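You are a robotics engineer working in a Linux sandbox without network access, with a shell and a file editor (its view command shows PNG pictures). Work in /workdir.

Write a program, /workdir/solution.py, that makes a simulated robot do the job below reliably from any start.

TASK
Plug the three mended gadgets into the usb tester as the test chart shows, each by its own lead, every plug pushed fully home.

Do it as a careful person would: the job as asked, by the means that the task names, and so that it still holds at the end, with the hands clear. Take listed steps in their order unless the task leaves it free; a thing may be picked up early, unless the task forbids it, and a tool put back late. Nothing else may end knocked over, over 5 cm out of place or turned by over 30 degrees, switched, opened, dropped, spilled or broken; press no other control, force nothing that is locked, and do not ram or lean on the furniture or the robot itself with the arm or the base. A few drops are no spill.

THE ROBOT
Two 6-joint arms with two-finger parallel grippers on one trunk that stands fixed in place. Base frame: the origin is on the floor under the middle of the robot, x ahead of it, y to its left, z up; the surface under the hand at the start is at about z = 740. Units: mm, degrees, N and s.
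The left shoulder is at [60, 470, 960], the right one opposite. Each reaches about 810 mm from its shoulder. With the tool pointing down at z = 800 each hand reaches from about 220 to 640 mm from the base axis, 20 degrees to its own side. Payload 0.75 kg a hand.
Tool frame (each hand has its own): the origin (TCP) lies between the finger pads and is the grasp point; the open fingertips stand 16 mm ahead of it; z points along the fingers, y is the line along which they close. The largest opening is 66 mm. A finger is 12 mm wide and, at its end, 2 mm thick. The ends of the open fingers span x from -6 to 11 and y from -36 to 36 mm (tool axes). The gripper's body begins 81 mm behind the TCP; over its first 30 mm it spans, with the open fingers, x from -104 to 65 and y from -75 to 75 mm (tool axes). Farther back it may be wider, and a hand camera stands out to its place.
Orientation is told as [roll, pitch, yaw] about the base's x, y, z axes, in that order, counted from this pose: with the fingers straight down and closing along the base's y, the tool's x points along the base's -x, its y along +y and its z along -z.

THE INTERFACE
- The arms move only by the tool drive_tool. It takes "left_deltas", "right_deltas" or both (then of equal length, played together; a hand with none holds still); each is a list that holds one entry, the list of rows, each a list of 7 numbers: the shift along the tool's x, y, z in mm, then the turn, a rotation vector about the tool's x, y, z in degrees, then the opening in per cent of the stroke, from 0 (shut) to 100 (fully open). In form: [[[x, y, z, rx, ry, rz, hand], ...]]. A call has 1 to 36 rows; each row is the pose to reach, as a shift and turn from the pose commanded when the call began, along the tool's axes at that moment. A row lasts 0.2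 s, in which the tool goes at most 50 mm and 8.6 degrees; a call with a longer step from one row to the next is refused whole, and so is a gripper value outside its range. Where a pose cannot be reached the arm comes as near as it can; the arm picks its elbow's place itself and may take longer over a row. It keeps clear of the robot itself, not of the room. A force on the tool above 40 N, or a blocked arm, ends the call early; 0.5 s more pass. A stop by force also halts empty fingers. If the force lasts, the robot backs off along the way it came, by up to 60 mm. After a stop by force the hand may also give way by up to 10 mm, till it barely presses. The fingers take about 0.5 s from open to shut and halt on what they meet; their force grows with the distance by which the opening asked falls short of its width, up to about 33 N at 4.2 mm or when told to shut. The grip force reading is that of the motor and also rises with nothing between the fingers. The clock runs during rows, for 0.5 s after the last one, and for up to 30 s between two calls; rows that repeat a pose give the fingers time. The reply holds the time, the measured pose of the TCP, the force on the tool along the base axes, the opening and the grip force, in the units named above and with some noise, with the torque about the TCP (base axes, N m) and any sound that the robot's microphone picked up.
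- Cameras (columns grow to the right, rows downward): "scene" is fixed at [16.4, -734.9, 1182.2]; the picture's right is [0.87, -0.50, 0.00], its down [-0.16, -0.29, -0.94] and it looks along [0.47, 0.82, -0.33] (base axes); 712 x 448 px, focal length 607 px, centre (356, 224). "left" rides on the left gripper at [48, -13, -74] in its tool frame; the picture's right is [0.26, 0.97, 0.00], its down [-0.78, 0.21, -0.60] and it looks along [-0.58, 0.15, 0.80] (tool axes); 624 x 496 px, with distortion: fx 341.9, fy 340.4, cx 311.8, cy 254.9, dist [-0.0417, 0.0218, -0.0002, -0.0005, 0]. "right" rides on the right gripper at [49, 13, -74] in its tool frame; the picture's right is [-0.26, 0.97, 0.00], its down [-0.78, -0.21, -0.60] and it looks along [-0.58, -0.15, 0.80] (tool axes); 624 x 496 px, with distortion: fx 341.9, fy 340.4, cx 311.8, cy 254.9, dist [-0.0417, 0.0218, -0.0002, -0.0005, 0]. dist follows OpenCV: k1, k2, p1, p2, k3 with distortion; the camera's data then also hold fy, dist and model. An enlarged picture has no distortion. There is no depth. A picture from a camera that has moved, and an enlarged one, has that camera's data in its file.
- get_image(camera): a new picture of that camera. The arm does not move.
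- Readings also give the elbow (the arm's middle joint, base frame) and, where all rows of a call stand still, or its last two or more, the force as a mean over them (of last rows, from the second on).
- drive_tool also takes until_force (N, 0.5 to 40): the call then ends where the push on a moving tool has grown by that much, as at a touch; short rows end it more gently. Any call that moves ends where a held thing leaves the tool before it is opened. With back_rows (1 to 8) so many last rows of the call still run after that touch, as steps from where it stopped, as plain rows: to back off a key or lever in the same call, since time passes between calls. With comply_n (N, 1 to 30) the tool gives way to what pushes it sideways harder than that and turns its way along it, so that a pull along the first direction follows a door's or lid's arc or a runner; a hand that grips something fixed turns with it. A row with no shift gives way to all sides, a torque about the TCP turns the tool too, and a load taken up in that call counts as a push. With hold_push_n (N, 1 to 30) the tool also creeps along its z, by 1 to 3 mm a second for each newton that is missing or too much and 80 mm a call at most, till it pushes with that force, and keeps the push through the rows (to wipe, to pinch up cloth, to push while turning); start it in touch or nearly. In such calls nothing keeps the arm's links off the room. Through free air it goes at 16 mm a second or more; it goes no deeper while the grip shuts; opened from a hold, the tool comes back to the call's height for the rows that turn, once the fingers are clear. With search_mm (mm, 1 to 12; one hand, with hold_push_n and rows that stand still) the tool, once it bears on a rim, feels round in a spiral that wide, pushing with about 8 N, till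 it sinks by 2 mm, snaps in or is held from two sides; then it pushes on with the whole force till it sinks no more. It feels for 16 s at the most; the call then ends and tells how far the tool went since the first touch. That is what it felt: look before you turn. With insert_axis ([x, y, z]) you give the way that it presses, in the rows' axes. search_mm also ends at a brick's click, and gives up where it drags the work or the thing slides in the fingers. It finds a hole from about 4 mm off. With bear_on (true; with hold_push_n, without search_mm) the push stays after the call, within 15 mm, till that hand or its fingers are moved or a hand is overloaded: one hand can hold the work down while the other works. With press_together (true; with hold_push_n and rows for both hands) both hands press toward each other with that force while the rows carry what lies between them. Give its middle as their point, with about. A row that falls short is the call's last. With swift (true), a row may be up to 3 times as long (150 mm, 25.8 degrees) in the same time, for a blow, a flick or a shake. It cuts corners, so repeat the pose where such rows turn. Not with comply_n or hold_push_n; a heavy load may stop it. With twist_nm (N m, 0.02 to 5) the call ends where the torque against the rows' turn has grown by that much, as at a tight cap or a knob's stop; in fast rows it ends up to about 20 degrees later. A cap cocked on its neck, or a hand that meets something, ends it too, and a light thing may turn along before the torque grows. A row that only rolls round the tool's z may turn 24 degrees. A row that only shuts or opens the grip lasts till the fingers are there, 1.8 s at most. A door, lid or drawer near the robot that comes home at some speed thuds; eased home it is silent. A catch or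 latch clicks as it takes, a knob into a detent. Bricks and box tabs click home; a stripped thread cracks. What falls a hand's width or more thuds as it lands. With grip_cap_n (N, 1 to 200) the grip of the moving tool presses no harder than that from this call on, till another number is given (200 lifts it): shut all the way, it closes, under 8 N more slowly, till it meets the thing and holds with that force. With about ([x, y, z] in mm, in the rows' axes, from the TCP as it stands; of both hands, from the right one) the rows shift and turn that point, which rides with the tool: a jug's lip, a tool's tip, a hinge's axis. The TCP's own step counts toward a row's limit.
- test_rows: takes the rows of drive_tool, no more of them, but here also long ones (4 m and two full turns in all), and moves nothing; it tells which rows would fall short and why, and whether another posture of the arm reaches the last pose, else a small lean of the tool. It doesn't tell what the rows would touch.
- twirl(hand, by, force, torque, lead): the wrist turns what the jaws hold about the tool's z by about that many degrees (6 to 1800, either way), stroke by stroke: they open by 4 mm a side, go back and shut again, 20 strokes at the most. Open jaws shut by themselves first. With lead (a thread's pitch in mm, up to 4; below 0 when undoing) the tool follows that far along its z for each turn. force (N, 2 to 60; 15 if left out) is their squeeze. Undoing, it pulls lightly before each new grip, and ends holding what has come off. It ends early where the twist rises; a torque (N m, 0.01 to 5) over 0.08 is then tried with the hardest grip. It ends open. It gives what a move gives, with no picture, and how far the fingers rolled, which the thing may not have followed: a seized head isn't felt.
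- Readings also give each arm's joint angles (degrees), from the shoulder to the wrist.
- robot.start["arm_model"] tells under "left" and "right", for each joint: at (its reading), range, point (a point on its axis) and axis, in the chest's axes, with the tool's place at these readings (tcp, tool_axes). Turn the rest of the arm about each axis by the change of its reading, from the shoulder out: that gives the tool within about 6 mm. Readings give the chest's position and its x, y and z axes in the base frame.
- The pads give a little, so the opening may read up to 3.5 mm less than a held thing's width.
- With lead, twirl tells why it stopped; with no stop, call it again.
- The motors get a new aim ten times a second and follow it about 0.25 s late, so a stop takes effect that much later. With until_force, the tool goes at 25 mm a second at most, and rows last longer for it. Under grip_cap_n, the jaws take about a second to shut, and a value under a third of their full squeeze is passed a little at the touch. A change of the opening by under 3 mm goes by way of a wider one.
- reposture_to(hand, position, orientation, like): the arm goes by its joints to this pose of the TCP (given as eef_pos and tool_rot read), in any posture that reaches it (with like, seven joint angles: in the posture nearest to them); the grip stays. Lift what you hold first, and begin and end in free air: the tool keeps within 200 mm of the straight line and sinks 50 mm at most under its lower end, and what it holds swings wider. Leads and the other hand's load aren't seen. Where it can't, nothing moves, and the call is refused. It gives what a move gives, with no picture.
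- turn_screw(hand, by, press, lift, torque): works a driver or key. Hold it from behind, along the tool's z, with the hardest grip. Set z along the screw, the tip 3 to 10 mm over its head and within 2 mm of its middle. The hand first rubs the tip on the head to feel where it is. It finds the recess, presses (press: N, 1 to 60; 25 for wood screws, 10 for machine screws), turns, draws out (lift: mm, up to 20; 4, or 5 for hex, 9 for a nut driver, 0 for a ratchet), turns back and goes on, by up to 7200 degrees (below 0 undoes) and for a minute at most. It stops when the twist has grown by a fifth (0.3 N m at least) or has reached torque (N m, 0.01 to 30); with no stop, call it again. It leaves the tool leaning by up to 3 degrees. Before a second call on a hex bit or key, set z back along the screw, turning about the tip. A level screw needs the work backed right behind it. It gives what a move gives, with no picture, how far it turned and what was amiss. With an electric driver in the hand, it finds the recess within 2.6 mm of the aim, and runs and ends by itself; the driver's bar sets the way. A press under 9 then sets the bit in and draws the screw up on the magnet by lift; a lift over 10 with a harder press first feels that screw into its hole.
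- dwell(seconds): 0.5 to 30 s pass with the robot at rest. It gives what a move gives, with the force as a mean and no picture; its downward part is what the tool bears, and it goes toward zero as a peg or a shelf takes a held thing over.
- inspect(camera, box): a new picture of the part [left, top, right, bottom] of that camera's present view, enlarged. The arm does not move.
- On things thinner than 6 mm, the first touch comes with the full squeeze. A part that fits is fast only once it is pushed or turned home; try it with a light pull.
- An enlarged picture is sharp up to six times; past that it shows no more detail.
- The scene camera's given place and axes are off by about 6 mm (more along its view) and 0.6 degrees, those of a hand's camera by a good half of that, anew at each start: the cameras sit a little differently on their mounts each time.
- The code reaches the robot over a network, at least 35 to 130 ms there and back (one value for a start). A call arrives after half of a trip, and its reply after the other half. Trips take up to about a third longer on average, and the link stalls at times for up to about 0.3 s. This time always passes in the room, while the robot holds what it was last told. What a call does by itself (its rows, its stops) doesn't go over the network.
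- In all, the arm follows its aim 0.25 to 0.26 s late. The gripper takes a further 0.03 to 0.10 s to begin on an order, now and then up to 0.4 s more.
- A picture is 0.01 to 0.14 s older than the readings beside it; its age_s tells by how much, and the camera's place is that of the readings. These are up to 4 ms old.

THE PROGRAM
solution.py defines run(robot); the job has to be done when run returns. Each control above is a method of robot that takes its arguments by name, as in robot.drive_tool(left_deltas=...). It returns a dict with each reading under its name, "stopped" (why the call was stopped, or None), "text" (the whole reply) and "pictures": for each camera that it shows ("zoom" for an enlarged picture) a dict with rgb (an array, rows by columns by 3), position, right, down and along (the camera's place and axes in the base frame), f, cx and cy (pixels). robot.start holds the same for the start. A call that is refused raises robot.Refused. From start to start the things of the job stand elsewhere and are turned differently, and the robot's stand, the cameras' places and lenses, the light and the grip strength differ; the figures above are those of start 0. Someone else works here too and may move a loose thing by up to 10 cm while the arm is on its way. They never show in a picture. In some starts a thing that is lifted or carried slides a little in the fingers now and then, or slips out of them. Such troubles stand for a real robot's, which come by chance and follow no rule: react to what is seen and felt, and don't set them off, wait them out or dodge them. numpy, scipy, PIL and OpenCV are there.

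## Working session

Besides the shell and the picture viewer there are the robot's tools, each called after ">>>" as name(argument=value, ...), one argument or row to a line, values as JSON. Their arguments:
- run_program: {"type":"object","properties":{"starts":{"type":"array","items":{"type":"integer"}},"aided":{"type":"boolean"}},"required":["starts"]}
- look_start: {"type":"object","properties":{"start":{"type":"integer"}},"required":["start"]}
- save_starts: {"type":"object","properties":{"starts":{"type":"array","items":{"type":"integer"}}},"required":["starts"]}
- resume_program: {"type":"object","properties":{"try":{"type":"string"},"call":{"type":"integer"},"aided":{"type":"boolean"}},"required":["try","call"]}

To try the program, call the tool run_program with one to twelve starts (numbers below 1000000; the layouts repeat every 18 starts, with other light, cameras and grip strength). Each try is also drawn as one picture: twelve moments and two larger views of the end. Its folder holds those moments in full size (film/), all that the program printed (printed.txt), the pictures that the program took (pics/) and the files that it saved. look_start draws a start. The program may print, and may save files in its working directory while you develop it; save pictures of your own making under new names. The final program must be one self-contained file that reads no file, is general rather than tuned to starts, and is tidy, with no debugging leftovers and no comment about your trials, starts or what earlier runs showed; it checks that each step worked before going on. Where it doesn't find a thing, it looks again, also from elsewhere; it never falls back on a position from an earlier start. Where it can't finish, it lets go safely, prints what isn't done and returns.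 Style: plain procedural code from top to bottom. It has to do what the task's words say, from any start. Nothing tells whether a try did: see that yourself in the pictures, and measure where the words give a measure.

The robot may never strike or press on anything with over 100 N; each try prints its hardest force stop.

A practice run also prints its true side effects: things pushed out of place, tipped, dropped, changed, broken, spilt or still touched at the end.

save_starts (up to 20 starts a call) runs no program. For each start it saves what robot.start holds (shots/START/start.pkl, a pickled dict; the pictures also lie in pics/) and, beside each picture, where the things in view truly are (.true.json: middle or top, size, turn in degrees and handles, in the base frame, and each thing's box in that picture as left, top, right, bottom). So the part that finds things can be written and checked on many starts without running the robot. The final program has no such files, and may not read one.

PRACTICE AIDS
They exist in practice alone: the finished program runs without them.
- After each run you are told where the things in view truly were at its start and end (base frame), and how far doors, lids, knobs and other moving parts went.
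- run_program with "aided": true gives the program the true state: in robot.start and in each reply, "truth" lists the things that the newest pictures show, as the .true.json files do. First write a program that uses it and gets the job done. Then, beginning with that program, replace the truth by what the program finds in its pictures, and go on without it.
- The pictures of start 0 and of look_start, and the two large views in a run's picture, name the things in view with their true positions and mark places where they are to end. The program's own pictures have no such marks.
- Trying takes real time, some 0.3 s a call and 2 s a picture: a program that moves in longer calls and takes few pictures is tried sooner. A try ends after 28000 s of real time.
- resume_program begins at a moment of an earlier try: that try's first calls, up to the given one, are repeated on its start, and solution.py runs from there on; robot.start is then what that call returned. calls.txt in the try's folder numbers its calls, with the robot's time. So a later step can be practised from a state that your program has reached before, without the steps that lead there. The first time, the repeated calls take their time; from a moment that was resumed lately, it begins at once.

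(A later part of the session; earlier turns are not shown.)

```bash
cd /workdir; ls; ls dev; cat dev/vis0.py
```

```text
dev
pics
runs
shots
solution.py
start0
v
ba.pkl
base0.py
col.py
e1.py
e2.py
e3.py
fing.pkl
mont.py
poses.pkl
t1.py
t10.py
t11.py
t12.py
t13.py
t14.py
t15.py
t16.py
t17.py
t2.py
t3.py
t4.py
t5.py
t6.py
t7.py
t8.py
t9.py
vis0.py
import numpy as np, cv2
from scipy.spatial.transform import Rotation as Rot
RNG=np.random.default_rng(0)
def pose(R=np.eye(3),p=(0,0,0)):
    T=np.eye(4); T[:3,:3]=R; T[:3,3]=p; return T
inv=np.linalg.inv
def apply(T,P): return np.asarray(P,float)@T[:3,:3].T+T[:3,3]
def twist(d): return pose(Rot.from_rotvec(d[3:],degrees=True).as_matrix(),d[:3])
def untwist(T): return np.r_[T[:3,3],Rot.from_matrix(T[:3,:3]).as_rotvec(degrees=True)]
def make_view(pic):
    rgb=pic['rgb']; f=pic['f']; c=np.array([pic['cx'],pic['cy']])-0.5
    if 'dist' in pic:
        K=np.array([[f,0,c[0]],[0,pic['fy'],c[1]],[0,0,1]]); K2=K.copy(); K2[1,1]=f
        rgb=cv2.remap(rgb,*cv2.initUndistortRectifyMap(K,np.array(pic['dist'],float),None,K2,rgb.shape[1::-1],cv2.CV_32FC1),cv2.INTER_CUBIC,borderMode=cv2.BORDER_REPLICATE)
    R=Rot.from_matrix(np.c_[pic['right'],pic['down'],pic['along']]).as_matrix()
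    return dict(rgb=rgb.astype(np.float32),f=f,c=c,cam=pose(R,pic['position']))
def project(v,Q): return v['c']+v['f']*Q[...,:2]/np.maximum(Q[...,2:],1)
def rays(v,uv): return np.c_[(uv-v['c'])/v['f'],np.ones(len(uv))]
def sample(im,uv,border=cv2.BORDER_CONSTANT):
    uv=np.asarray(uv,np.float32); shape=uv.shape[:-1]
    m=uv.reshape(-1,shape[-1],2) if len(shape)>1 else uv[None]
    return cv2.remap(im,m,None,cv2.INTER_LINEAR,borderMode=border).reshape(shape+im.shape[2:])
BOARD,WOOD,DARK,LIGHT,BLUE,OTHER=range(6)
def chroma(rgb):
    g=np.log(rgb+4); return g[...,0]-g[...,1],g[...,1]-g[...,2],rgb.mean(-1)
def materials(v):
    a,b,L=chroma(cv2.GaussianBlur(v['rgb'],(0,0),1))
    m=(a>.25)&(a<.62)&(b>0)&(b<.35)&(L>35); ref=90
    if m.sum()>500:
        a=a-np.median(a[m])+.43; b=b-np.median(b[m])+.16; ref=np.median(L[m])
    near=lambda a0,b0,sa,sb: np.exp(-((a-a0)/sa)**4-((b-b0)/sb)**4)
    ramp=lambda x,lo,hi: np.clip((x-lo)/(hi-lo),0,1)
    board=near(.43,.15,.17,.17)*ramp(L/ref,.35,.5)
    return np.dstack([board,near(.24,.52,.2,.25)*ramp(L/ref,.35,.5),ramp(L/ref,.95,.7)*ramp(a,.35,.25)*ramp(a,-.35,-.25)*ramp(b,.35,.25),
        near(0,.03,.17,.2)*ramp(L/ref,.9,1.2),ramp(a,-.2,-.35),(1-board)*.5]).astype(np.float32)
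def solids(p=None):
    S=[((-170,-280,-12),(170,280,0),BOARD,0)]
    for (x0,x1,y,w,h,mat,r) in [(55,135,62,170,70,DARK,3),(55,125,228,70,50,WOOD,4),(55,135,-105,80,60,LIGHT,10),(55,135,-226,75,52,BLUE,4)]:
        S.append(((x0,y-w/2,0),(x1,y+w/2,h),mat,r))
        xm=(x0+x1)/2
        S+= [((x0-8.5,y-20,0),(x0-.5,y+20,12),WOOD,1),((xm-20,y-w/2-8.5,0),(xm+20,y-w/2-.5,12),WOOD,1),((xm-20,y+w/2+.5,0),(xm+20,y+w/2+8.5,12),WOOD,1)]
    S+=[((55,-145,90),(135,-65,105),LIGHT,7),((62,200,50),(118,256,109),LIGHT,28)]
    return S
SOL=solids()
LO=np.array([s[0] for s in SOL],float); HI=np.array([s[1] for s in SOL],float); MAT=np.array([s[2] for s in SOL])
def cast(o,D,lo=LO,hi=HI):
    D=np.where(abs(D)<1e-9,1e-9,D)[:,None]
    t0,t1=(lo-o)/D,(hi-o)/D
    near,far=np.minimum(t0,t1).max(2),np.maximum(t0,t1).min(2)
    t=np.where((near<far)&(near>0),near,np.inf)
    return t.min(1),t.argmin(1)
def cem(score,sigma,n=300,rounds=10):
    sigma=np.array(sigma,float); mean,A=np.zeros(len(sigma)),np.diag(sigma)
    for k in range(rounds):
        d=mean+RNG.standard_normal((n*(4 if k==0 else 1),len(sigma)))@A.T; d[0]=mean
        s=score(d); e=d[np.argsort(-s)[:n//10]]
        A=np.linalg.cholesky(np.cov(e.T)*1.2+np.diag(sigma*.03)**2+np.outer(e.mean(0)-mean,e.mean(0)-mean)*.3); mean=e.mean(0)
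    return mean,score(mean[None])[0]
def moved(d,Q):
    return np.einsum('kij,nj->kni',Rot.from_rotvec(d[:,3:],degrees=True).as_matrix(),Q)+d[:,None,:3]
def coarse(v,X,sigma,pivot=np.eye(4),step=12,blur=5):
    """X: board->camera; the search moves the board in the pivot frame (pivot->camera)."""
    H,W=v['rgb'].shape[:2]
    uv=np.mgrid[-40:W+40:step,-40:H+40:step].reshape(2,-1).T+RNG.uniform(0,step,(len(range(-40,W+40,step))*len(range(-40,H+40,step)),2))
    C=inv(X); D=rays(v,uv)@C[:3,:3].T
    t,k=cast(C[:3,3],D); mat=MAT[k]
    miss=~np.isfinite(t); t[miss]=(-12-C[2,3])/np.minimum(D[miss,2],-1e-3); mat[miss]=OTHER
    P=C[:3,3]+D*t[:,None]
    ok=(abs(P[:,0])<230)&(abs(P[:,1])<340)&(~miss|(P[:,0]<120)); P,mat=P[ok],mat[ok]
    w=1/np.sqrt(np.bincount(mat,minlength=6)[mat]+30.); w/=w.sum()
    M=materials(v); free=v.get('free',np.ones((H,W),np.float32))
    M=(M-.4)*free[...,None]; M[...,OTHER]=(M[...,OTHER]+.2*free)*2
    M=cv2.GaussianBlur(M,(0,0),blur); M=np.pad(M,((1,1),(1,1),(0,0)))
    Q=apply(inv(pivot)@X,P)
    def score(d):
        u=np.rint(project(v,apply(pivot,moved(d,Q)))).astype(int)+1
        return M[np.clip(u[...,1],0,H+1),np.clip(u[...,0],0,W+1),mat]@w-.002*((d/sigma)**2).sum(1)
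    d,s=cem(score,sigma)
    return pivot@twist(d)@inv(pivot)@X,s
def draw(v,X,segs,sc=1,col=(0,255,0),im=None):
    if im is None: im=cv2.resize(np.clip(v['rgb'],0,255).astype(np.uint8)[...,::-1],None,fx=sc,fy=sc,interpolation=cv2.INTER_CUBIC)
    for a,b in segs:
        Q=apply(X,np.linspace(a,b,20)); Q=Q[Q[:,2]>15]
        if len(Q)>1: cv2.polylines(im,[np.rint(((project(v,Q)+.5)*sc-.5)*16).astype(np.int32)],False,col,1,cv2.LINE_AA,4)
    return im
def box_edges(lo,hi):
    c=np.array([[x,y,z] for x in (lo[0],hi[0]) for y in (lo[1],hi[1]) for z in (lo[2],hi[2])],float)
    return [(c[i],c[j]) for i in range(8) for j in range(i) if (i^j) in (1,2,4)]

def unit(a): a=np.asarray(a,float); return a/np.maximum(np.linalg.norm(a,axis=-1,keepdims=True),1e-9)
# an edge row: point(0:3) tangent(3:6) n1(6:9) n2(9:12) radius(12) kind(13) material(14) tag(15)
OUTLINE,RIDGE,STEP=range(3)
def line(a,b,n1,n2,r,kind,mat,tag=0,pitch=1.):
    a,b=np.array(a,float),np.array(b,float); n=max(2,int(np.linalg.norm(b-a)/pitch)); s=(np.arange(n)+.5)/n
    r=np.interp(s,[0,1],np.broadcast_to(r,2))
    return np.c_[a+np.outer(s,b-a),np.tile(np.r_[(b-a)/n,n1,n2],(n,1)),r,np.tile([kind,mat,tag],(n,1))]
def outline(lo,hi,r,mat,tag=0,pitch=1.):
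    core=np.array([np.add(lo,r),np.subtract(hi,r)],float); I=np.eye(3); E=[]
    for k in range(3):
        i,j=(k+1)%3,(k+2)%3
        for si in (0,1):
            for sj in (0,1):
                p=core[si,i]*I[i]+core[sj,j]*I[j]
                if core[1,k]-core[0,k]>.5: E.append(line(p+core[0,k]*I[k],p+core[1,k]*I[k],(2*si-1)*I[i],(2*sj-1)*I[j],r,OUTLINE,mat,tag,pitch))
    return np.vstack(E)
def shown(v,X,E,boxes,spacing):
    """Edge samples that the camera sees: 3D points, pixels, outward pixel normals, rows."""
    eye=inv(X)[:3,3]; P,T,n1,n2=E[:,0:3],E[:,3:6],E[:,6:9],E[:,9:12]
    m=unit(np.cross(T,P-eye)); out=E[:,13]==OUTLINE
    m*=np.where((m*np.where(out[:,None],n1+n2,n2)).sum(1)<0,-1,1)[:,None]
    ok=np.where(out,np.minimum((m*n1).sum(1),(m*n2).sum(1))>=0,(unit(eye-P)*n1).sum(1)>.1)
    P=P+m*(E[:,12]*out)[:,None]; Q=apply(X,P); uv=project(v,Q); H,W=v['rgb'].shape[:2]
    ok&=(Q[:,2]>20)&(uv>3).all(1)&(uv<[W-4,H-4]).all(1)
    i=np.flatnonzero(ok); t=project(v,apply(X,P[i]+T[i]))-uv[i]
    run=np.floor(np.cumsum(np.minimum(np.linalg.norm(t,axis=1),spacing))/spacing)
    k=np.diff(run,prepend=0)>0; i,t=i[k],unit(t[k])
    if boxes is not None and len(i):
        d=P[i]-eye; hit,_=cast(eye,unit(d),*boxes); k=hit>np.linalg.norm(d,axis=1)-.5; i,t=i[k],t[k]
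    n=t[:,::-1]*[1,-1]; n*=np.sign(((project(v,apply(X,P[i]+m[i]))-uv[i])*n).sum(1))[:,None]
    return P[i],uv[i],n,E[i]
def layers(v):
    if 'log' not in v:
        v['log']=cv2.GaussianBlur(np.log(np.maximum(v['rgb'],0)+12),(0,0),.7); v['mat']=materials(v)
    return v['log'],v['mat']
def peaks(v,X,E,boxes,reach,spacing=8,K=4,masked=True):
    P,uv,n,E=shown(v,X,E,boxes,spacing); log,mat=layers(v)
    if len(P)<3: return None
    kind,m=E[:,13],E[:,14].astype(int); row=np.arange(len(P))[:,None]
    pad=8; s=np.arange(-reach-pad,reach+pad+1); path=uv[:,None]+s[:,None]*n[:,None]; t=n[:,::-1]*[1,-1]
    t=t*np.where((kind==RIDGE)&(m==BOARD),.3,.12)[:,None]*spacing
    prof=sum(sample(log,path+k*t[:,None],cv2.BORDER_REPLICATE) for k in (-2,-1,0,1,2))/5
    M=sample(mat,path)[row,np.arange(len(s)),m[:,None]]
    j=np.arange(pad,len(s)-pad)[None]; at=lambda A,o: A[row,j+o]
    g=at(prof,1)-at(prof,-1); lum=prof.mean(2)
    w=np.clip(np.rint(E[:,12]*v['f']/apply(X,P)[:,2]+1.8),2,pad).astype(int)[:,None]
    raw=np.select([kind[:,None]==OUTLINE,kind[:,None]==RIDGE],[np.linalg.norm(g,axis=2),at(lum,0)-(at(lum,-w)+at(lum,w))/2],g.mean(2))
    ridge=at(lum,0)-np.maximum(at(lum,-w),at(lum,w))
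    sat=lambda x,c: np.maximum(x,0)**2/(np.maximum(x,0)**2+c*c)
    grid=sat(ridge,.008)*(1-sat(ridge,.15))*np.minimum(at(M,-w-1+1),at(M,w))*np.minimum(at(M,-pad),at(M,pad))
    good=np.select([kind[:,None]==OUTLINE,(kind[:,None]==RIDGE)&(m[:,None]==BOARD),kind[:,None]==RIDGE],
        [sat(raw,.12)*(.15+.85*at(M,-3))*(1-.6*at(M,3)),grid,sat(ridge,.1)],sat(raw,.1))
    free=sample(v['free'],path)>.99 if masked and 'free' in v else sample(np.ones(log.shape[:2],np.float32),path)>.99
    free=at(free,-3)&at(free,3)
    a,b,c=raw[:,:-2],raw[:,1:-1],raw[:,2:]
    good=(good*free)[:,1:-1]*((b>a)&(b>=c))
    off=s[pad+1:-pad-1]+.5*(a-c)/np.minimum(a-2*b+c,-1e-9)
    k=np.argsort(-good,axis=1)[:,:K]; good=good[row,k]; off=np.where(good>0,off[row,k],0)
    seen=free[:,reach]
    use=seen|(good[:,0]>.1)
    return dict(P=P[use],uv=uv[use],n=n[use],E=E[use],off=off[use],good=good[use],seen=seen[use])
def jacobian(v,X,pivot,e):
    Q=apply(inv(pivot)@X,e['P']); d=moved(np.eye(6)*.01,Q)
    return ((project(v,apply(pivot,d))-e['uv'])*e['n']).sum(2).T/.01
def fit(v,X,E,boxes,sigma,pivot=np.eye(4),reaches=(30,8,4),spacing=8,X0=None,masked=True,noise=1.5):
    """Moves X (model->camera) in the pivot frame till the model's edges lie on the picture's."""
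    sigma=np.array(sigma,float); X0=X if X0 is None else X0; res=dict(X=X,match=0,count=0,sd=sigma,n=0)
    for reach in reaches:
        e=peaks(v,X,E,boxes,reach,spacing,masked=masked)
        if e is None or len(e['P'])<6: return res
        J=jacobian(v,X,pivot,e); d0=untwist(inv(pivot)@X@inv(X0)@pivot); d=np.zeros(6)
        width=max(1,reach/8)
        if reach>10:
            off,good,Jf=e['off'].astype(np.float32),e['good'].astype(np.float32),J.T.astype(np.float32)
            def score(D):
                r=((D.astype(np.float32)@Jf)[...,None]-off)/width
                return (good/(1+r*r)).max(2).sum(1)-noise*(((D+d0)/sigma)**2).sum(1)*.5
            d,_=cem(score,sigma,200,8)
        for w in np.geomspace(width,.7,8):
            r=e['off']-(J@d)[:,None]; p=e['good']*np.exp(-.5*(r/w)**2); p/=p.sum(1,keepdims=True)+.25
            A=J.T@(J*p.sum(1)[:,None])/noise**2+np.diag(sigma**-2)
            d=d+np.linalg.solve(A,J.T@(p*r).sum(1)/noise**2-(d+d0)/sigma**2)
        X=pivot@twist(d)@inv(pivot)@X
        e['r']=e['off']-(J@d)[:,None]; hit=(e['good']*(abs(e['r'])<1.3)).max(1); e['hit']=hit
        res=dict(X=X,match=hit.mean(),count=hit.sum(),sd=np.sqrt(np.diag(inv(A))),n=len(hit),e=e,A=A)
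    return res
def show(v,res,sc=1,im=None):
    if im is None: im=cv2.resize((255*(np.clip(v['rgb'],0,255)/255)**.75).astype(np.uint8)[...,::-1],None,fx=sc,fy=sc,interpolation=cv2.INTER_CUBIC)
    if 'e' in res:
        for u,h in zip(project(v,apply(res['X'],res['e']['P'])),res['e']['hit']):
            cv2.circle(im,tuple(np.rint(((u+.5)*sc-.5)*16).astype(int)),14,(0,255,0) if h>.3 else (0,0,255),-1,cv2.LINE_AA,4)
    return im
Z=[0,0,1]
GRID=np.vstack([line((x,-278,0),(x,278,0),Z,(1,0,0),.3,RIDGE,BOARD,1) for x in np.arange(-3,4)*49.6-5.9]+[line((-168,y,0),(168,y,0),Z,(0,1,0),.3,RIDGE,BOARD,2) for y in np.arange(-5,6)*49.6+5])
def finger_mask(v,E,gap,grow=6):
    """E: camera->tool"""
    free=np.ones(v['rgb'].shape[:2],np.uint8)
    for s in (-1,1):
        for part in ([(4,0,15),(-5,0,15),(4,2,15),(-5,2,15),(18,0,-42),(18,20,-42),(-18,0,-55),(-18,20,-55)],[(18,0,-42),(18,22,-42),(29,0,-54),(29,22,-54),(26,0,-64),(26,22,-64),(-18,0,-55),(-18,22,-55)]):
            Q=apply(inv(E),np.array(part)*[1,s,1]+[0,s*gap/2,0]); Q[:,2]=np.maximum(Q[:,2],3)
            cv2.fillConvexPoly(free,cv2.convexHull(np.rint(project(v,Q)).astype(np.int32)),0)
    return cv2.erode(free,np.ones((2*grow+1,)*2,np.uint8)).astype(np.float32)
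```

```bash
cd /workdir; cat dev/base0.py; cat dev/e3.py; cat dev/t17.py; cat dev/t13.py
```

```text
import numpy as np, cv2, pickle, os, time
from scipy.spatial.transform import Rotation as Rot
R0=np.diag([-1.,1,-1])
def rot(rpy): return Rot.from_euler('xyz',rpy,degrees=True).as_matrix()@R0
CMD={}
LOG=[]
def keep(r,tag=''):
    LOG.append((tag,r)); return r
def init(robot):
    for h in ('left','right'):
        CMD[h]=[np.array(robot.start[h+'_eef_pos'],float),rot(robot.start[h+'_tool_rot']),100]
def rows_to(h,p,R,g,step=30,ang=7,hold=0):
    p0,Ra,g0=CMD[h]
    d=Ra.T@(np.array(p)-p0); w=Rot.from_matrix(Ra.T@R).as_rotvec(degrees=True)
    n=int(max(1,np.ceil(np.linalg.norm(d)/step),np.ceil(np.linalg.norm(w)/ang)))
    rows=[[*map(float,d*k/n),*map(float,w*k/n),g] for k in range(1,n+1)]
    return rows+[rows[-1]]*hold
def move(robot,h,p,R=None,g=None,step=30,ang=7,hold=0,**kw):
    R=CMD[h][1] if R is None else R; g=CMD[h][2] if g is None else g
    rows=rows_to(h,p,R,g,step,ang,hold)
    r=robot.drive_tool(**{h+'_deltas':[rows]},**kw)
    CMD[h]=[np.array(p,float),R,g]
    e=Rot.from_matrix(rot(r[h+'_tool_rot'])@R.T).as_rotvec(degrees=True)
    print('move',h,np.round(p,1),'err',np.round(np.array(r[h+'_eef_pos'])-p,1),np.round(e,1),'F',r[h+'_contact_force'],'gap',r[h+'_finger_gap'],r['stopped'],list(r['pictures']),'t',r['t'])
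    return keep(r,'move')
def dump(name='log.pkl'):
    pickle.dump(LOG,open(name,'wb'))
def proj(c,P):
    P=np.atleast_2d(P)-c['position']; x=P@c['right']/(P@c['along']); y=P@c['down']/(P@c['along'])
    if 'dist' in c:
        k1,k2,p1,p2,k3=c['dist']; r=x*x+y*y; s=1+k1*r+k2*r*r
        x,y=x*s+2*p1*x*y+p2*(r+2*x*x),y*s+p1*(r+2*y*y)+2*p2*x*y
    return np.c_[c['cx']+c['f']*x,c['cy']+c.get('fy',c['f'])*y]
def shot(robot,h,tag=''):
    r=keep(robot.get_image(camera=h),tag); return r['pictures'][h]
def zoom(robot,h,uv,z,tag=''):
    w,hh=624/z/2,496/z/2
    u=float(np.clip(uv[0],w,624-w)); v=float(np.clip(uv[1],hh,496-hh))
    r=keep(robot.inspect(camera=h,box=[int(u-w),int(v-hh),int(u+w),int(v+hh)]),tag); return r['pictures']['zoom']
def board(T):
    b=T['brown work board']; a=np.radians(b['yaw']+90)
    return np.array(b['centre']),Rot.from_euler('z',a).as_matrix()
def run(robot):
    init(robot)
    T={t['name']:t for t in robot.start['truth']}
    b,B=board(T)
    W=lambda *p: b+B@np.array(p,float)
    import io,contextlib
    with contextlib.redirect_stdout(io.StringIO()):
      move(robot,'right',[330,-330,1000],rot([0,0,0]))
      for h,y in (('left',150),('right',-130)):
        move(robot,h,W(-90,y,120),rot([0,0,0]))
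        for g in (100,55,22):
            move(robot,h,W(-80,y,50),rot([0,0,0]),g=g,hold=2); shot(robot,h,f'fing{g}')
        move(robot,h,W(-20,y-10,50),rot([0,-35,0]),g=100)
        keep(None,'ident')
        p=W(0,y-10,45); move(robot,h,p); LOG[-1]=(('id',p),LOG[-1][1])
        for ax in range(3):
            for s in [2,4,6,8,10,8,6,4,2,0,-2,-4,-6,-8,-10,-8,-6,-4,-2,0]:
                q=p+s*np.eye(3)[ax]; move(robot,h,q); LOG[-1]=(('id',q),LOG[-1][1])
        move(robot,h,p+[0,0,30]); move(robot,h,p); LOG[-1]=(('id',p),LOG[-1][1])
        for k in range(8): keep(robot.dwell(seconds=1),('id',p))
        shot(robot,h,'pitched')
        move(robot,h,W(-60,y,120))
        if h=='left': move(robot,h,[330,330,1000],rot([0,0,0]))
    LOG.append(('start',robot.start))
    dump()
import sys,pickle,json,time; sys.path.insert(0,'dev')
from vis0 import *; from mont import mont
from scipy.optimize import least_squares
np.set_printoptions(suppress=True,linewidth=200)
G=pickle.load(open('dev/fing.pkl','rb'))
C=[]
for n,h,gap,v,X0 in G:
    im=cv2.resize(v['rgb'],None,fx=4,fy=4,interpolation=cv2.INTER_CUBIC); a,b,L=chroma(im.clip(0))
    d=cv2.GaussianBlur(im[...,0]-im[...,1],(0,0),2); m=(d<.5*np.median(d[400:900,1000:1500]))&(L<130)
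    m=cv2.morphologyEx(m.astype(np.uint8),cv2.MORPH_OPEN,np.ones((3,3)))
    out=[]
    for s in (-1,1):
        u=project(v,apply(X0,[[7,s*gap/2,15]]))[0]*4; x0,y0=int(u[0])-110,int(u[1])-110
        w=m[y0:y0+260,x0:x0+220].copy()
        core=cv2.morphologyEx(w,cv2.MORPH_OPEN,cv2.getStructuringElement(cv2.MORPH_ELLIPSE,(55,55)))
        k,lab=cv2.connectedComponents(core); ys,xs=np.nonzero(core[-60:]); 
        j=lab[-60:][ys,xs][np.argmax(xs*s)]; near=cv2.dilate((lab==j).astype(np.uint8),np.ones((75,75)))&w
        ys,xs=np.nonzero(near); i=np.argmin(ys+(s*xs*(.9 if (s<0)==(h=='left') else .1))); out.append((np.array([xs[i]+x0,ys[i]+y0])+.5)/4-.5)
    C.append(out)
for k in range(8):
    R=G[3*k][4][:3,:3]; o=[]
    for s in (0,1):
        D=np.array([rays(G[3*k][3],C[3*k+j][s][None])[0]@R for j in range(3)]); g=np.array([G[3*k+j][2] for j in range(3)])
        t=D[:,1]/np.hypot(D[:,0],D[:,2]); c=np.polyfit(g/2*(2*s-1),t,1)
        o.append('dist %.1f y0 %.1f res %s ang %s'%(1/c[0],c[1]/c[0],((np.polyval(c,g/2*(2*s-1))-t)/c[0]).round(1),np.degrees(np.arctan2(D[:,0],D[:,2])).round(1)))
    print(G[3*k][:2],' | '.join(o))
from t8 import lineN
Xs=[]
for k in range(8):
    X0=G[3*k][4]; v=G[3*k][3]
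    def res(d):
        return np.r_[np.concatenate([project(v,apply(X0@pose(p=d),[[6.5,s*(G[3*k+j][2]/2+.45),16]]))[0]-C[3*k+j][(s+1)//2] for j in range(3) for s in (-1,1)])]
    s=least_squares(res,np.zeros(3)); Xs.append(X0@pose(p=s.x)); print(G[3*k][:2],(-s.x).round(1),s.fun.std().round(2))
p0=np.tile([12.5,11.5,-10,6.5,.45,16,-4,0,16,-8,0,-10.],2)
def model(p,gap,h):
    E=[]
    for role,s in enumerate((-1,1) if h=='left' else (1,-1)):
        O,N,F,Gg=p.reshape(2,4,3)[role]*[1,s,1]+[0,s*gap/2,0]
        E+=[lineN(N+(O-N)*.08,O,(1,0,-1),(0.3,s,.6),0,STEP,DARK,1,30),lineN(N+(F-N)*.2,N+(F-N)*.8,(0,-s,0),(0,0,1),0,STEP,DARK,2,10),lineN(F+(Gg-F)*.08,Gg,(0,-s,0),(-1,0,0),0,STEP,DARK,3,30)]
    E=np.vstack(E); return np.c_[E,np.arange(len(E))]
p=p0.copy()
for reach in (12,6,4,3):
    obs=[]
    for k in range(8):
        n,h,gap,v,_=G[3*k]; e=peaks(v,Xs[k],model(p,gap,h),None,reach,3); g=e['good']*np.exp(-.5*(e['off']/reach)**2); j=g.argmax(1); ok=g.max(1)>.4
        obs.append((e['E'][ok,16].astype(int),(e['uv']+e['n']*e['off'][np.arange(len(j)),j][:,None])[ok],e['n'][ok]))
    def res(x):
        r=np.concatenate([((project(G[3*k][3],apply(Xs[k],model(x,G[3*k][2],G[3*k][1])[idx,:3]))-t)*n).sum(1) for k,(idx,t,n) in enumerate(obs)])
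        c=reach/3; return np.r_[np.sign(r)*c*np.sqrt(np.log1p((r/c)**2)),(x-p0)*np.tile([2,2,50,5,5,5,2,2,2,2,2,50],2)]
    s=least_squares(res,p,max_nfev=8); p=s.x; print(p.round(1).tolist(),np.sqrt(np.mean(s.fun**2)).round(2))
for k in range(8):
    n,h,gap,v,X0=G[3*k]; f=fit(v,X0,model(p,gap,h),None,[3,3,3,.02,.02,.02],reaches=(40,12,4),spacing=3); print((inv(f['X'])[:3,3]-inv(Xs[k])[:3,3]).round(2),round(f['match'],2))
o=[]
for i in range(18):
    s=pickle.load(open(f'shots/{i}/start.pkl','rb'))
    for h in ('left','right'):
        from base0 import rot
        v=make_view(s['pictures'][h]); X0=inv(v['cam'])@pose(rot(s[h+'_tool_rot']),s[h+'_eef_pos'])
        f=fit(v,X0,model(p,66,h),None,[3,3,3,.02,.02,.02],reaches=(40,12,4),spacing=3); o.append(np.r_[inv(f['X'])[:3,3]-inv(X0)[:3,3],f['match']])
o=np.array(o); print(o[:,3].round(2),o[o[:,3]>.55].mean(0).round(2),o[o[:,3]>.55].std(0).round(2),o[[2,3,4,5,8,9,28,29]].round(1))
import sys,pickle; sys.path.insert(0,'dev')
from vis0 import *; from base0 import rot
import warnings
L=pickle.load(open('runs/004_start1/log.pkl','rb'))
st=L[-1][1]
def fk(m,q):
    T=np.eye(4)
    for p,a,x,x0 in zip(m['point'],m['axis'],q,m['at']):
        R=Rot.from_rotvec(unit(a)*(x-x0),degrees=True).as_matrix(); T=T@pose(R,p-R@p)
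    return pose(p=st['chest position'])@T@pose(Rot.from_matrix(np.array(m['tool_axes']).T).as_matrix(),m['tcp'])
def ik(m,T,q):
    q=np.array(q,float)
    for _ in range(5):
        F=fk(m,q); J=np.array([untwist(inv(F)@fk(m,q+.01*e))/.01 for e in np.eye(7)]).T
        q+=np.linalg.lstsq(J,untwist(inv(F)@T),rcond=1e-6)[0]
    return q
h='left';n=0
for tag,r in L:
    if tag=='pitched': break
    if isinstance(tag,tuple):
        m=st['arm_model'][h]; T=pose(rot(r[h+'_tool_rot']),r[h+'_eef_pos']); q=ik(m,T,r[h+'_joint angles']); qc=ik(m,pose(rot([0,-35,0]),tag[1]),q)
        if n==0: p0=tag[1]; print(r[h+'_joint angles'],q.round(1))
        n+=1
        print(np.round(tag[1]-p0).astype(int),np.round(r[h+'_eef_pos']-p0,1),np.round(np.delete(q-qc,2),2),r[h+'_contact_force'])
```

View /workdir/start0/pics/000_scene.png

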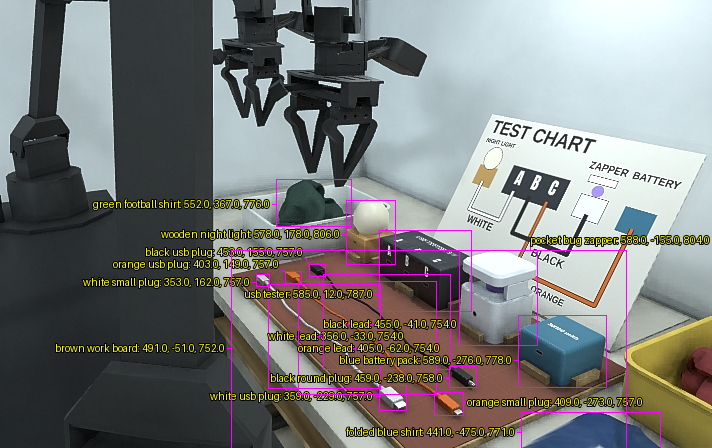

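```bash
cd /workdir; cat dev/t8.py | head -70; ls runs/004_start1 runs/004_start1/pics; ls -t v | head -20; python3 -c "
import pickle
s=pickle.load(open('shots/0/start.pkl','rb'))
print(s.keys()); print(s['arm_model'])
import json
for t in json.load(open('shots/0/pics/000_scene.true.json')): print(t)
" 2>&1 | cut -c1-1500 | head -40
```

```text
import sys,pickle,json,time; sys.path.insert(0,'dev')
from vis0 import *; from mont import mont; from base0 import rot
from scipy.optimize import least_squares
L=pickle.load(open('runs/003_start1/log.pkl','rb'))
Bw=pose(Rot.from_euler('z',-1,degrees=True).as_matrix(),[451,2,752])
p0=dict(ny=228,ty=62,sp=53,zy=-105,by=-226,nz=33.5,tz=33.5,zz=33.5,bz=33.5,nx=55,tx=55,zx=55,bx=55,uw=6.4,uh=2.6,sw=4.8,sh=1.7,rr=3.2,cl=22,ct=7.3,ch=12,cg=1.2,cs=22,nh=46,zh=62,bh=52,th=70,bX=167.5,bY=277,nw=35,tw=85,zw=39.3,bw=37.3)
def model(p):
    S=[((-p['bX'],-p['bY'],-12),(p['bX'],p['bY'],0),BOARD,1)]; E=[GRID,outline((-p['bX'],-p['bY'],-3),(p['bX'],p['bY'],0),0,BOARD,10,pitch=.99)[:0]]
    for a,b,n in (((-p['bX'],-p['bY']),(-p['bX'],p['bY']),(-1,0,0)),((-p['bX'],p['bY']),(p['bX'],p['bY']),(0,1,0)),((-p['bX'],-p['bY']),(p['bX'],-p['bY']),(0,-1,0))):
        E.append(lineN((*a,0),(*b,0),np.add(n,[0,0,50])/50,np.add(n,[0,0,-50])/50,0,OUTLINE,BOARD,10,400))
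    for k,dx,mat,r in (('t',80,DARK,2.5),('n',70,WOOD,4),('z',80,LIGHT,10),('b',80,BLUE,4)):
        x0,y,w,h=p[k+'x'],p[k+'y'],p[k+'w'],p[k+'h']; xm=x0+dx/2
        S.append(((x0,y-w,0),(x0+dx,y+w,h),mat,r))
        c,g,t,H,cs=p['cl'],p['cg'],p['ct'],p['ch'],p['cs']
        S+=[((x0-g-t,y-c,0),(x0-g,y+c,H),WOOD,1),((xm-cs,y-w-g-t,0),(xm+cs,y-w-g,H),WOOD,1),((xm-cs,y+w+g,0),(xm+cs,y+w+g+t,H),WOOD,1)]
    for i,s in enumerate(S[1:]): E.append(outlineN(s[0],s[1],s[3],s[2],20+i))
    for x,y,z,w,h in [(p['tx'],p['ty']+j*p['sp'],p['tz'],p['uw'],p['uh']) for j in (-1,0,1)]+[(p[k+'x'],p[k+'y'],p[k+'z'],p['sw'],p['sh']) for k in 'nb']:
        for s in (-1,1):
            E.append(lineN((x,y-w+.7,z+s*h),(x,y+w-.7,z+s*h),(-1,0,0),(0,0,s),0,STEP,DARK,5,20)); E.append(lineN((x,y+s*w,z-h+.7),(x,y+s*w,z+h-.7),(-1,0,0),(0,s,0),0,STEP,DARK,5,8))
    for a in np.arange(0,6.28,np.pi/8):
        n=np.array([0,np.cos(a),np.sin(a)]); t=np.cross(n,[1,0,0])*.3; c=np.array([p['zx'],p['zy'],p['zz']])+p['rr']*n
        E.append(lineN(c-t,c+t,(-1,0,0),n,0,STEP,DARK,5,2))
    E=np.vstack(E); E=np.c_[E,np.arange(len(E))]
    S+=[((55,-145,90),(135,-65,105),LIGHT,7),((66,204,50),(114,252,105),LIGHT,28)]
    return E,(np.array([s[0] for s in S])+.5,np.array([s[1] for s in S])-.5)
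def lineN(a,b,n1,n2,r,kind,mat,tag,n): return line(a,b,n1,n2,r,kind,mat,tag,np.linalg.norm(np.subtract(a,b))/(n+.5))
def outlineN(lo,hi,r,mat,tag):
    core=np.array([np.add(lo,r),np.subtract(hi,r)],float); I=np.eye(3); E=[]
    for k in range(3):
        i,j=(k+1)%3,(k+2)%3
        for si in (0,1):
            for sj in (0,1):
                if r>2 and k!=2 and not (si if i==2 else sj): continue
                if r==10 and k!=2: continue
                p=core[si,i]*I[i]+core[sj,j]*I[j]
                E.append(lineN(p+core[0,k]*I[k],p+core[1,k]*I[k],(2*si-1)*I[i],(2*sj-1)*I[j],r,OUTLINE,mat,tag,100))
    return np.vstack(E)
if __name__=='__main__':
  V=[]
  E,boxes=model(p0)
  for tag,r in L:
    if 'left_eef_pos' in r: last=r
    for k,p in r['pictures'].items():
        if 'gap' in tag: continue
        v=make_view(p)
        if k!='zoom':
            h=k; X0=inv(v['cam'])@Bw
            Ec=inv(pose(rot(last[k+'_tool_rot']),last[k+'_eef_pos']))@v['cam']
        v['free']=finger_mask(v,Ec,last[h+'_finger_gap'],8 if k!='zoom' else 20)
        if k!='zoom':
            err=np.array([-19,-10,2,-3.9,0,-.7] if 'sock' in tag else [-13,-7,3,-3,-2,.8]) if k=='left' else np.array([1,-1,4,0,0,0.])
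            C=v['cam'].copy(); C[:3,:3]=twist(err)[:3,:3]@C[:3,:3]; C[:3,3]+=err[:3]
            f=max((fit(v,inv(C)@Bw,E,boxes,[6,6,6,2,2,2],reaches=(50,16,6,4)) for _ in range(3)),key=lambda f:f['count']); X=f['X']
            C=Bw@inv(X); print(k,tag,round(f['match'],2),f['n'],np.round(C[:3,3]-v['cam'][:3,3],1),np.round(untwist(C@inv(v['cam']))[3:],1))
            V.append([X,[v],tag])
        else: V[-1][1].append(v)
  keys=list(p0); p=dict(p0)
  for it,reach in enumerate((6,4,3,2)):
    E,boxes=model(p); obs=[]
    for i,(X,vs,tag) in enumerate(V):
        for j,v in enumerate(vs):
            e=peaks(v,X,E,boxes,int(reach*(1+j)),6*(1+j)); g=e['good']*np.exp(-.5*(e['off']/reach/(1+j))**2); k=g.argmax(1); ok=g.max(1)>.3
            tgt=e['uv']+e['n']*e['off'][np.arange(len(k)),k][:,None]; idx=e['E'][:,16].astype(int)
            obs.append((i,j,v,idx[ok],(e['P']-E[idx,:3])[ok],tgt[ok],e['n'][ok],np.where(e['E'][ok,15]==5,3,1)/(1+j)**.5))
    cache={}
    def res(x):
        key=x[:len(keys)].tobytes()
        if key not in cache: cache[key]=model(dict(zip(keys,x)))[0][:,:3]
        P=cache[key]; d=x[len(keys):-2].reshape(-1,6)
        return np.concatenate([((project(v,apply(twist(d[i])@V[i][0],P[idx]+o))+j*x[-2:]-t)*n).sum(1)*w for i,j,v,idx,o,t,n,w in obs]+[(x[:len(keys)]-[p0[k] for k in keys])*.2])
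runs/004_start1:
calls.txt
film
film.png
log.pkl
pics
printed.txt
solution.py

runs/004_start1/pics:
000_left.json
000_left.png
000_right.json
000_right.png
000_scene.json
000_scene.png
005_left.json
005_left.png
007_left.json
007_left.png
009_left.json
009_left.png
093_left.json
093_left.png
100_right.json
100_right.png
102_right.json
102_right.png
104_right.json
104_right.png
187_right.json
187_right.png
a.png
b.png
m0.png
m2.png
m1.png
dict_keys(['stopped', 'text', 't', 'left_eef_pos', 'left_tool_rot', 'left_contact_force', 'left_wrist_torque', 'left_finger_gap', 'left_finger_force', 'left_joint angles', 'left_elbow', 'right_eef_pos', 'right_tool_rot', 'right_contact_force', 'right_wrist_torque', 'right_finger_gap', 'right_finger_force', 'right_joint angles', 'right_elbow', 'chest position', 'chest axes', 'pictures', 'arm_model'])
{'left': {'at': [52.13, 18.44, 0.0, 66.68, 0.07, 96.22, 51.9], 'range': [[-175.0, 175.0], [-104.0, 70.0], [0.0, 0.0], [2.0, 178.0], [-175.0, 175.0], [-105.0, 126.0], [-175.0, 175.0]], 'point': [[60.0, 470.0, -48.1], [60.0, 470.0, 0.0], [60.0, 470.0, 0.0], [152.9, 350.5, 265.8], [275.2, 193.2, 282.8], [336.4, 114.5, 291.3], [334.8, 116.4, 186.6]], 'axis': [[0.0, 0.0, -1.0], [0.7894, 0.6138, 0.0], [0.0, 0.0, 0.0], [0.7894, 0.6138, 0.0], [-0.6116, 0.7866, -0.0852], [0.7895, 0.6138, -0.0012], [0.0153, -0.0177, 0.9997]], 'slides': [False, False, False, False, False, False, False], 'tcp': [333.4, 118.1, 91.6], 'tool_axes': [[-0.9999, 0.0032, 0.0145], [0.0034, 0.9998, 0.0176], [-0.0145, 0.0177, -0.9997]]}, 'right': {'at': [50.67, 10.19, 0.0, 83.29, 0.1, 87.59, 50.45], 'range': [[-175.0, 175.0], [-104.0, 70.0], [0.0, 0.0], [2.0, 178.0], [-175.0, 175.0], [-105.0, 126.0], [-175.0, 175.0]], 'point': [[60.0, -470.0, -48.0], [60.0, -470.0, 0.0], [60.0, -470.0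, 0.0], [130.8, -383.6, 284.7], [257.3, -229.2, 272.6], [320.6, -152.0, 266.5], [319.2, -153.4, 161.8]], 'axis': [[0.0, 0.0, 1.0], [-0.7735, 0.6338, 0.0], [0.0, 0.0, 0.0], [-0.7735, 0.6338, 0.0], [0.6326, 0.7721, -0.0607], [-0.7735, 0.6338, 0.0017], [-0.0132, -0.0133, -0.9998]], 'slides': [False, False, False, False, False, False, False], 'tcp': [318.0, -154.6, 66.8], 'tool_axes': [[-0.9999, -0.0029, 0.0124], [-0.0031, 0.9999, -0.0133], [-0.0124, -0.0133, -0.9998]]}}
time_s
things
```

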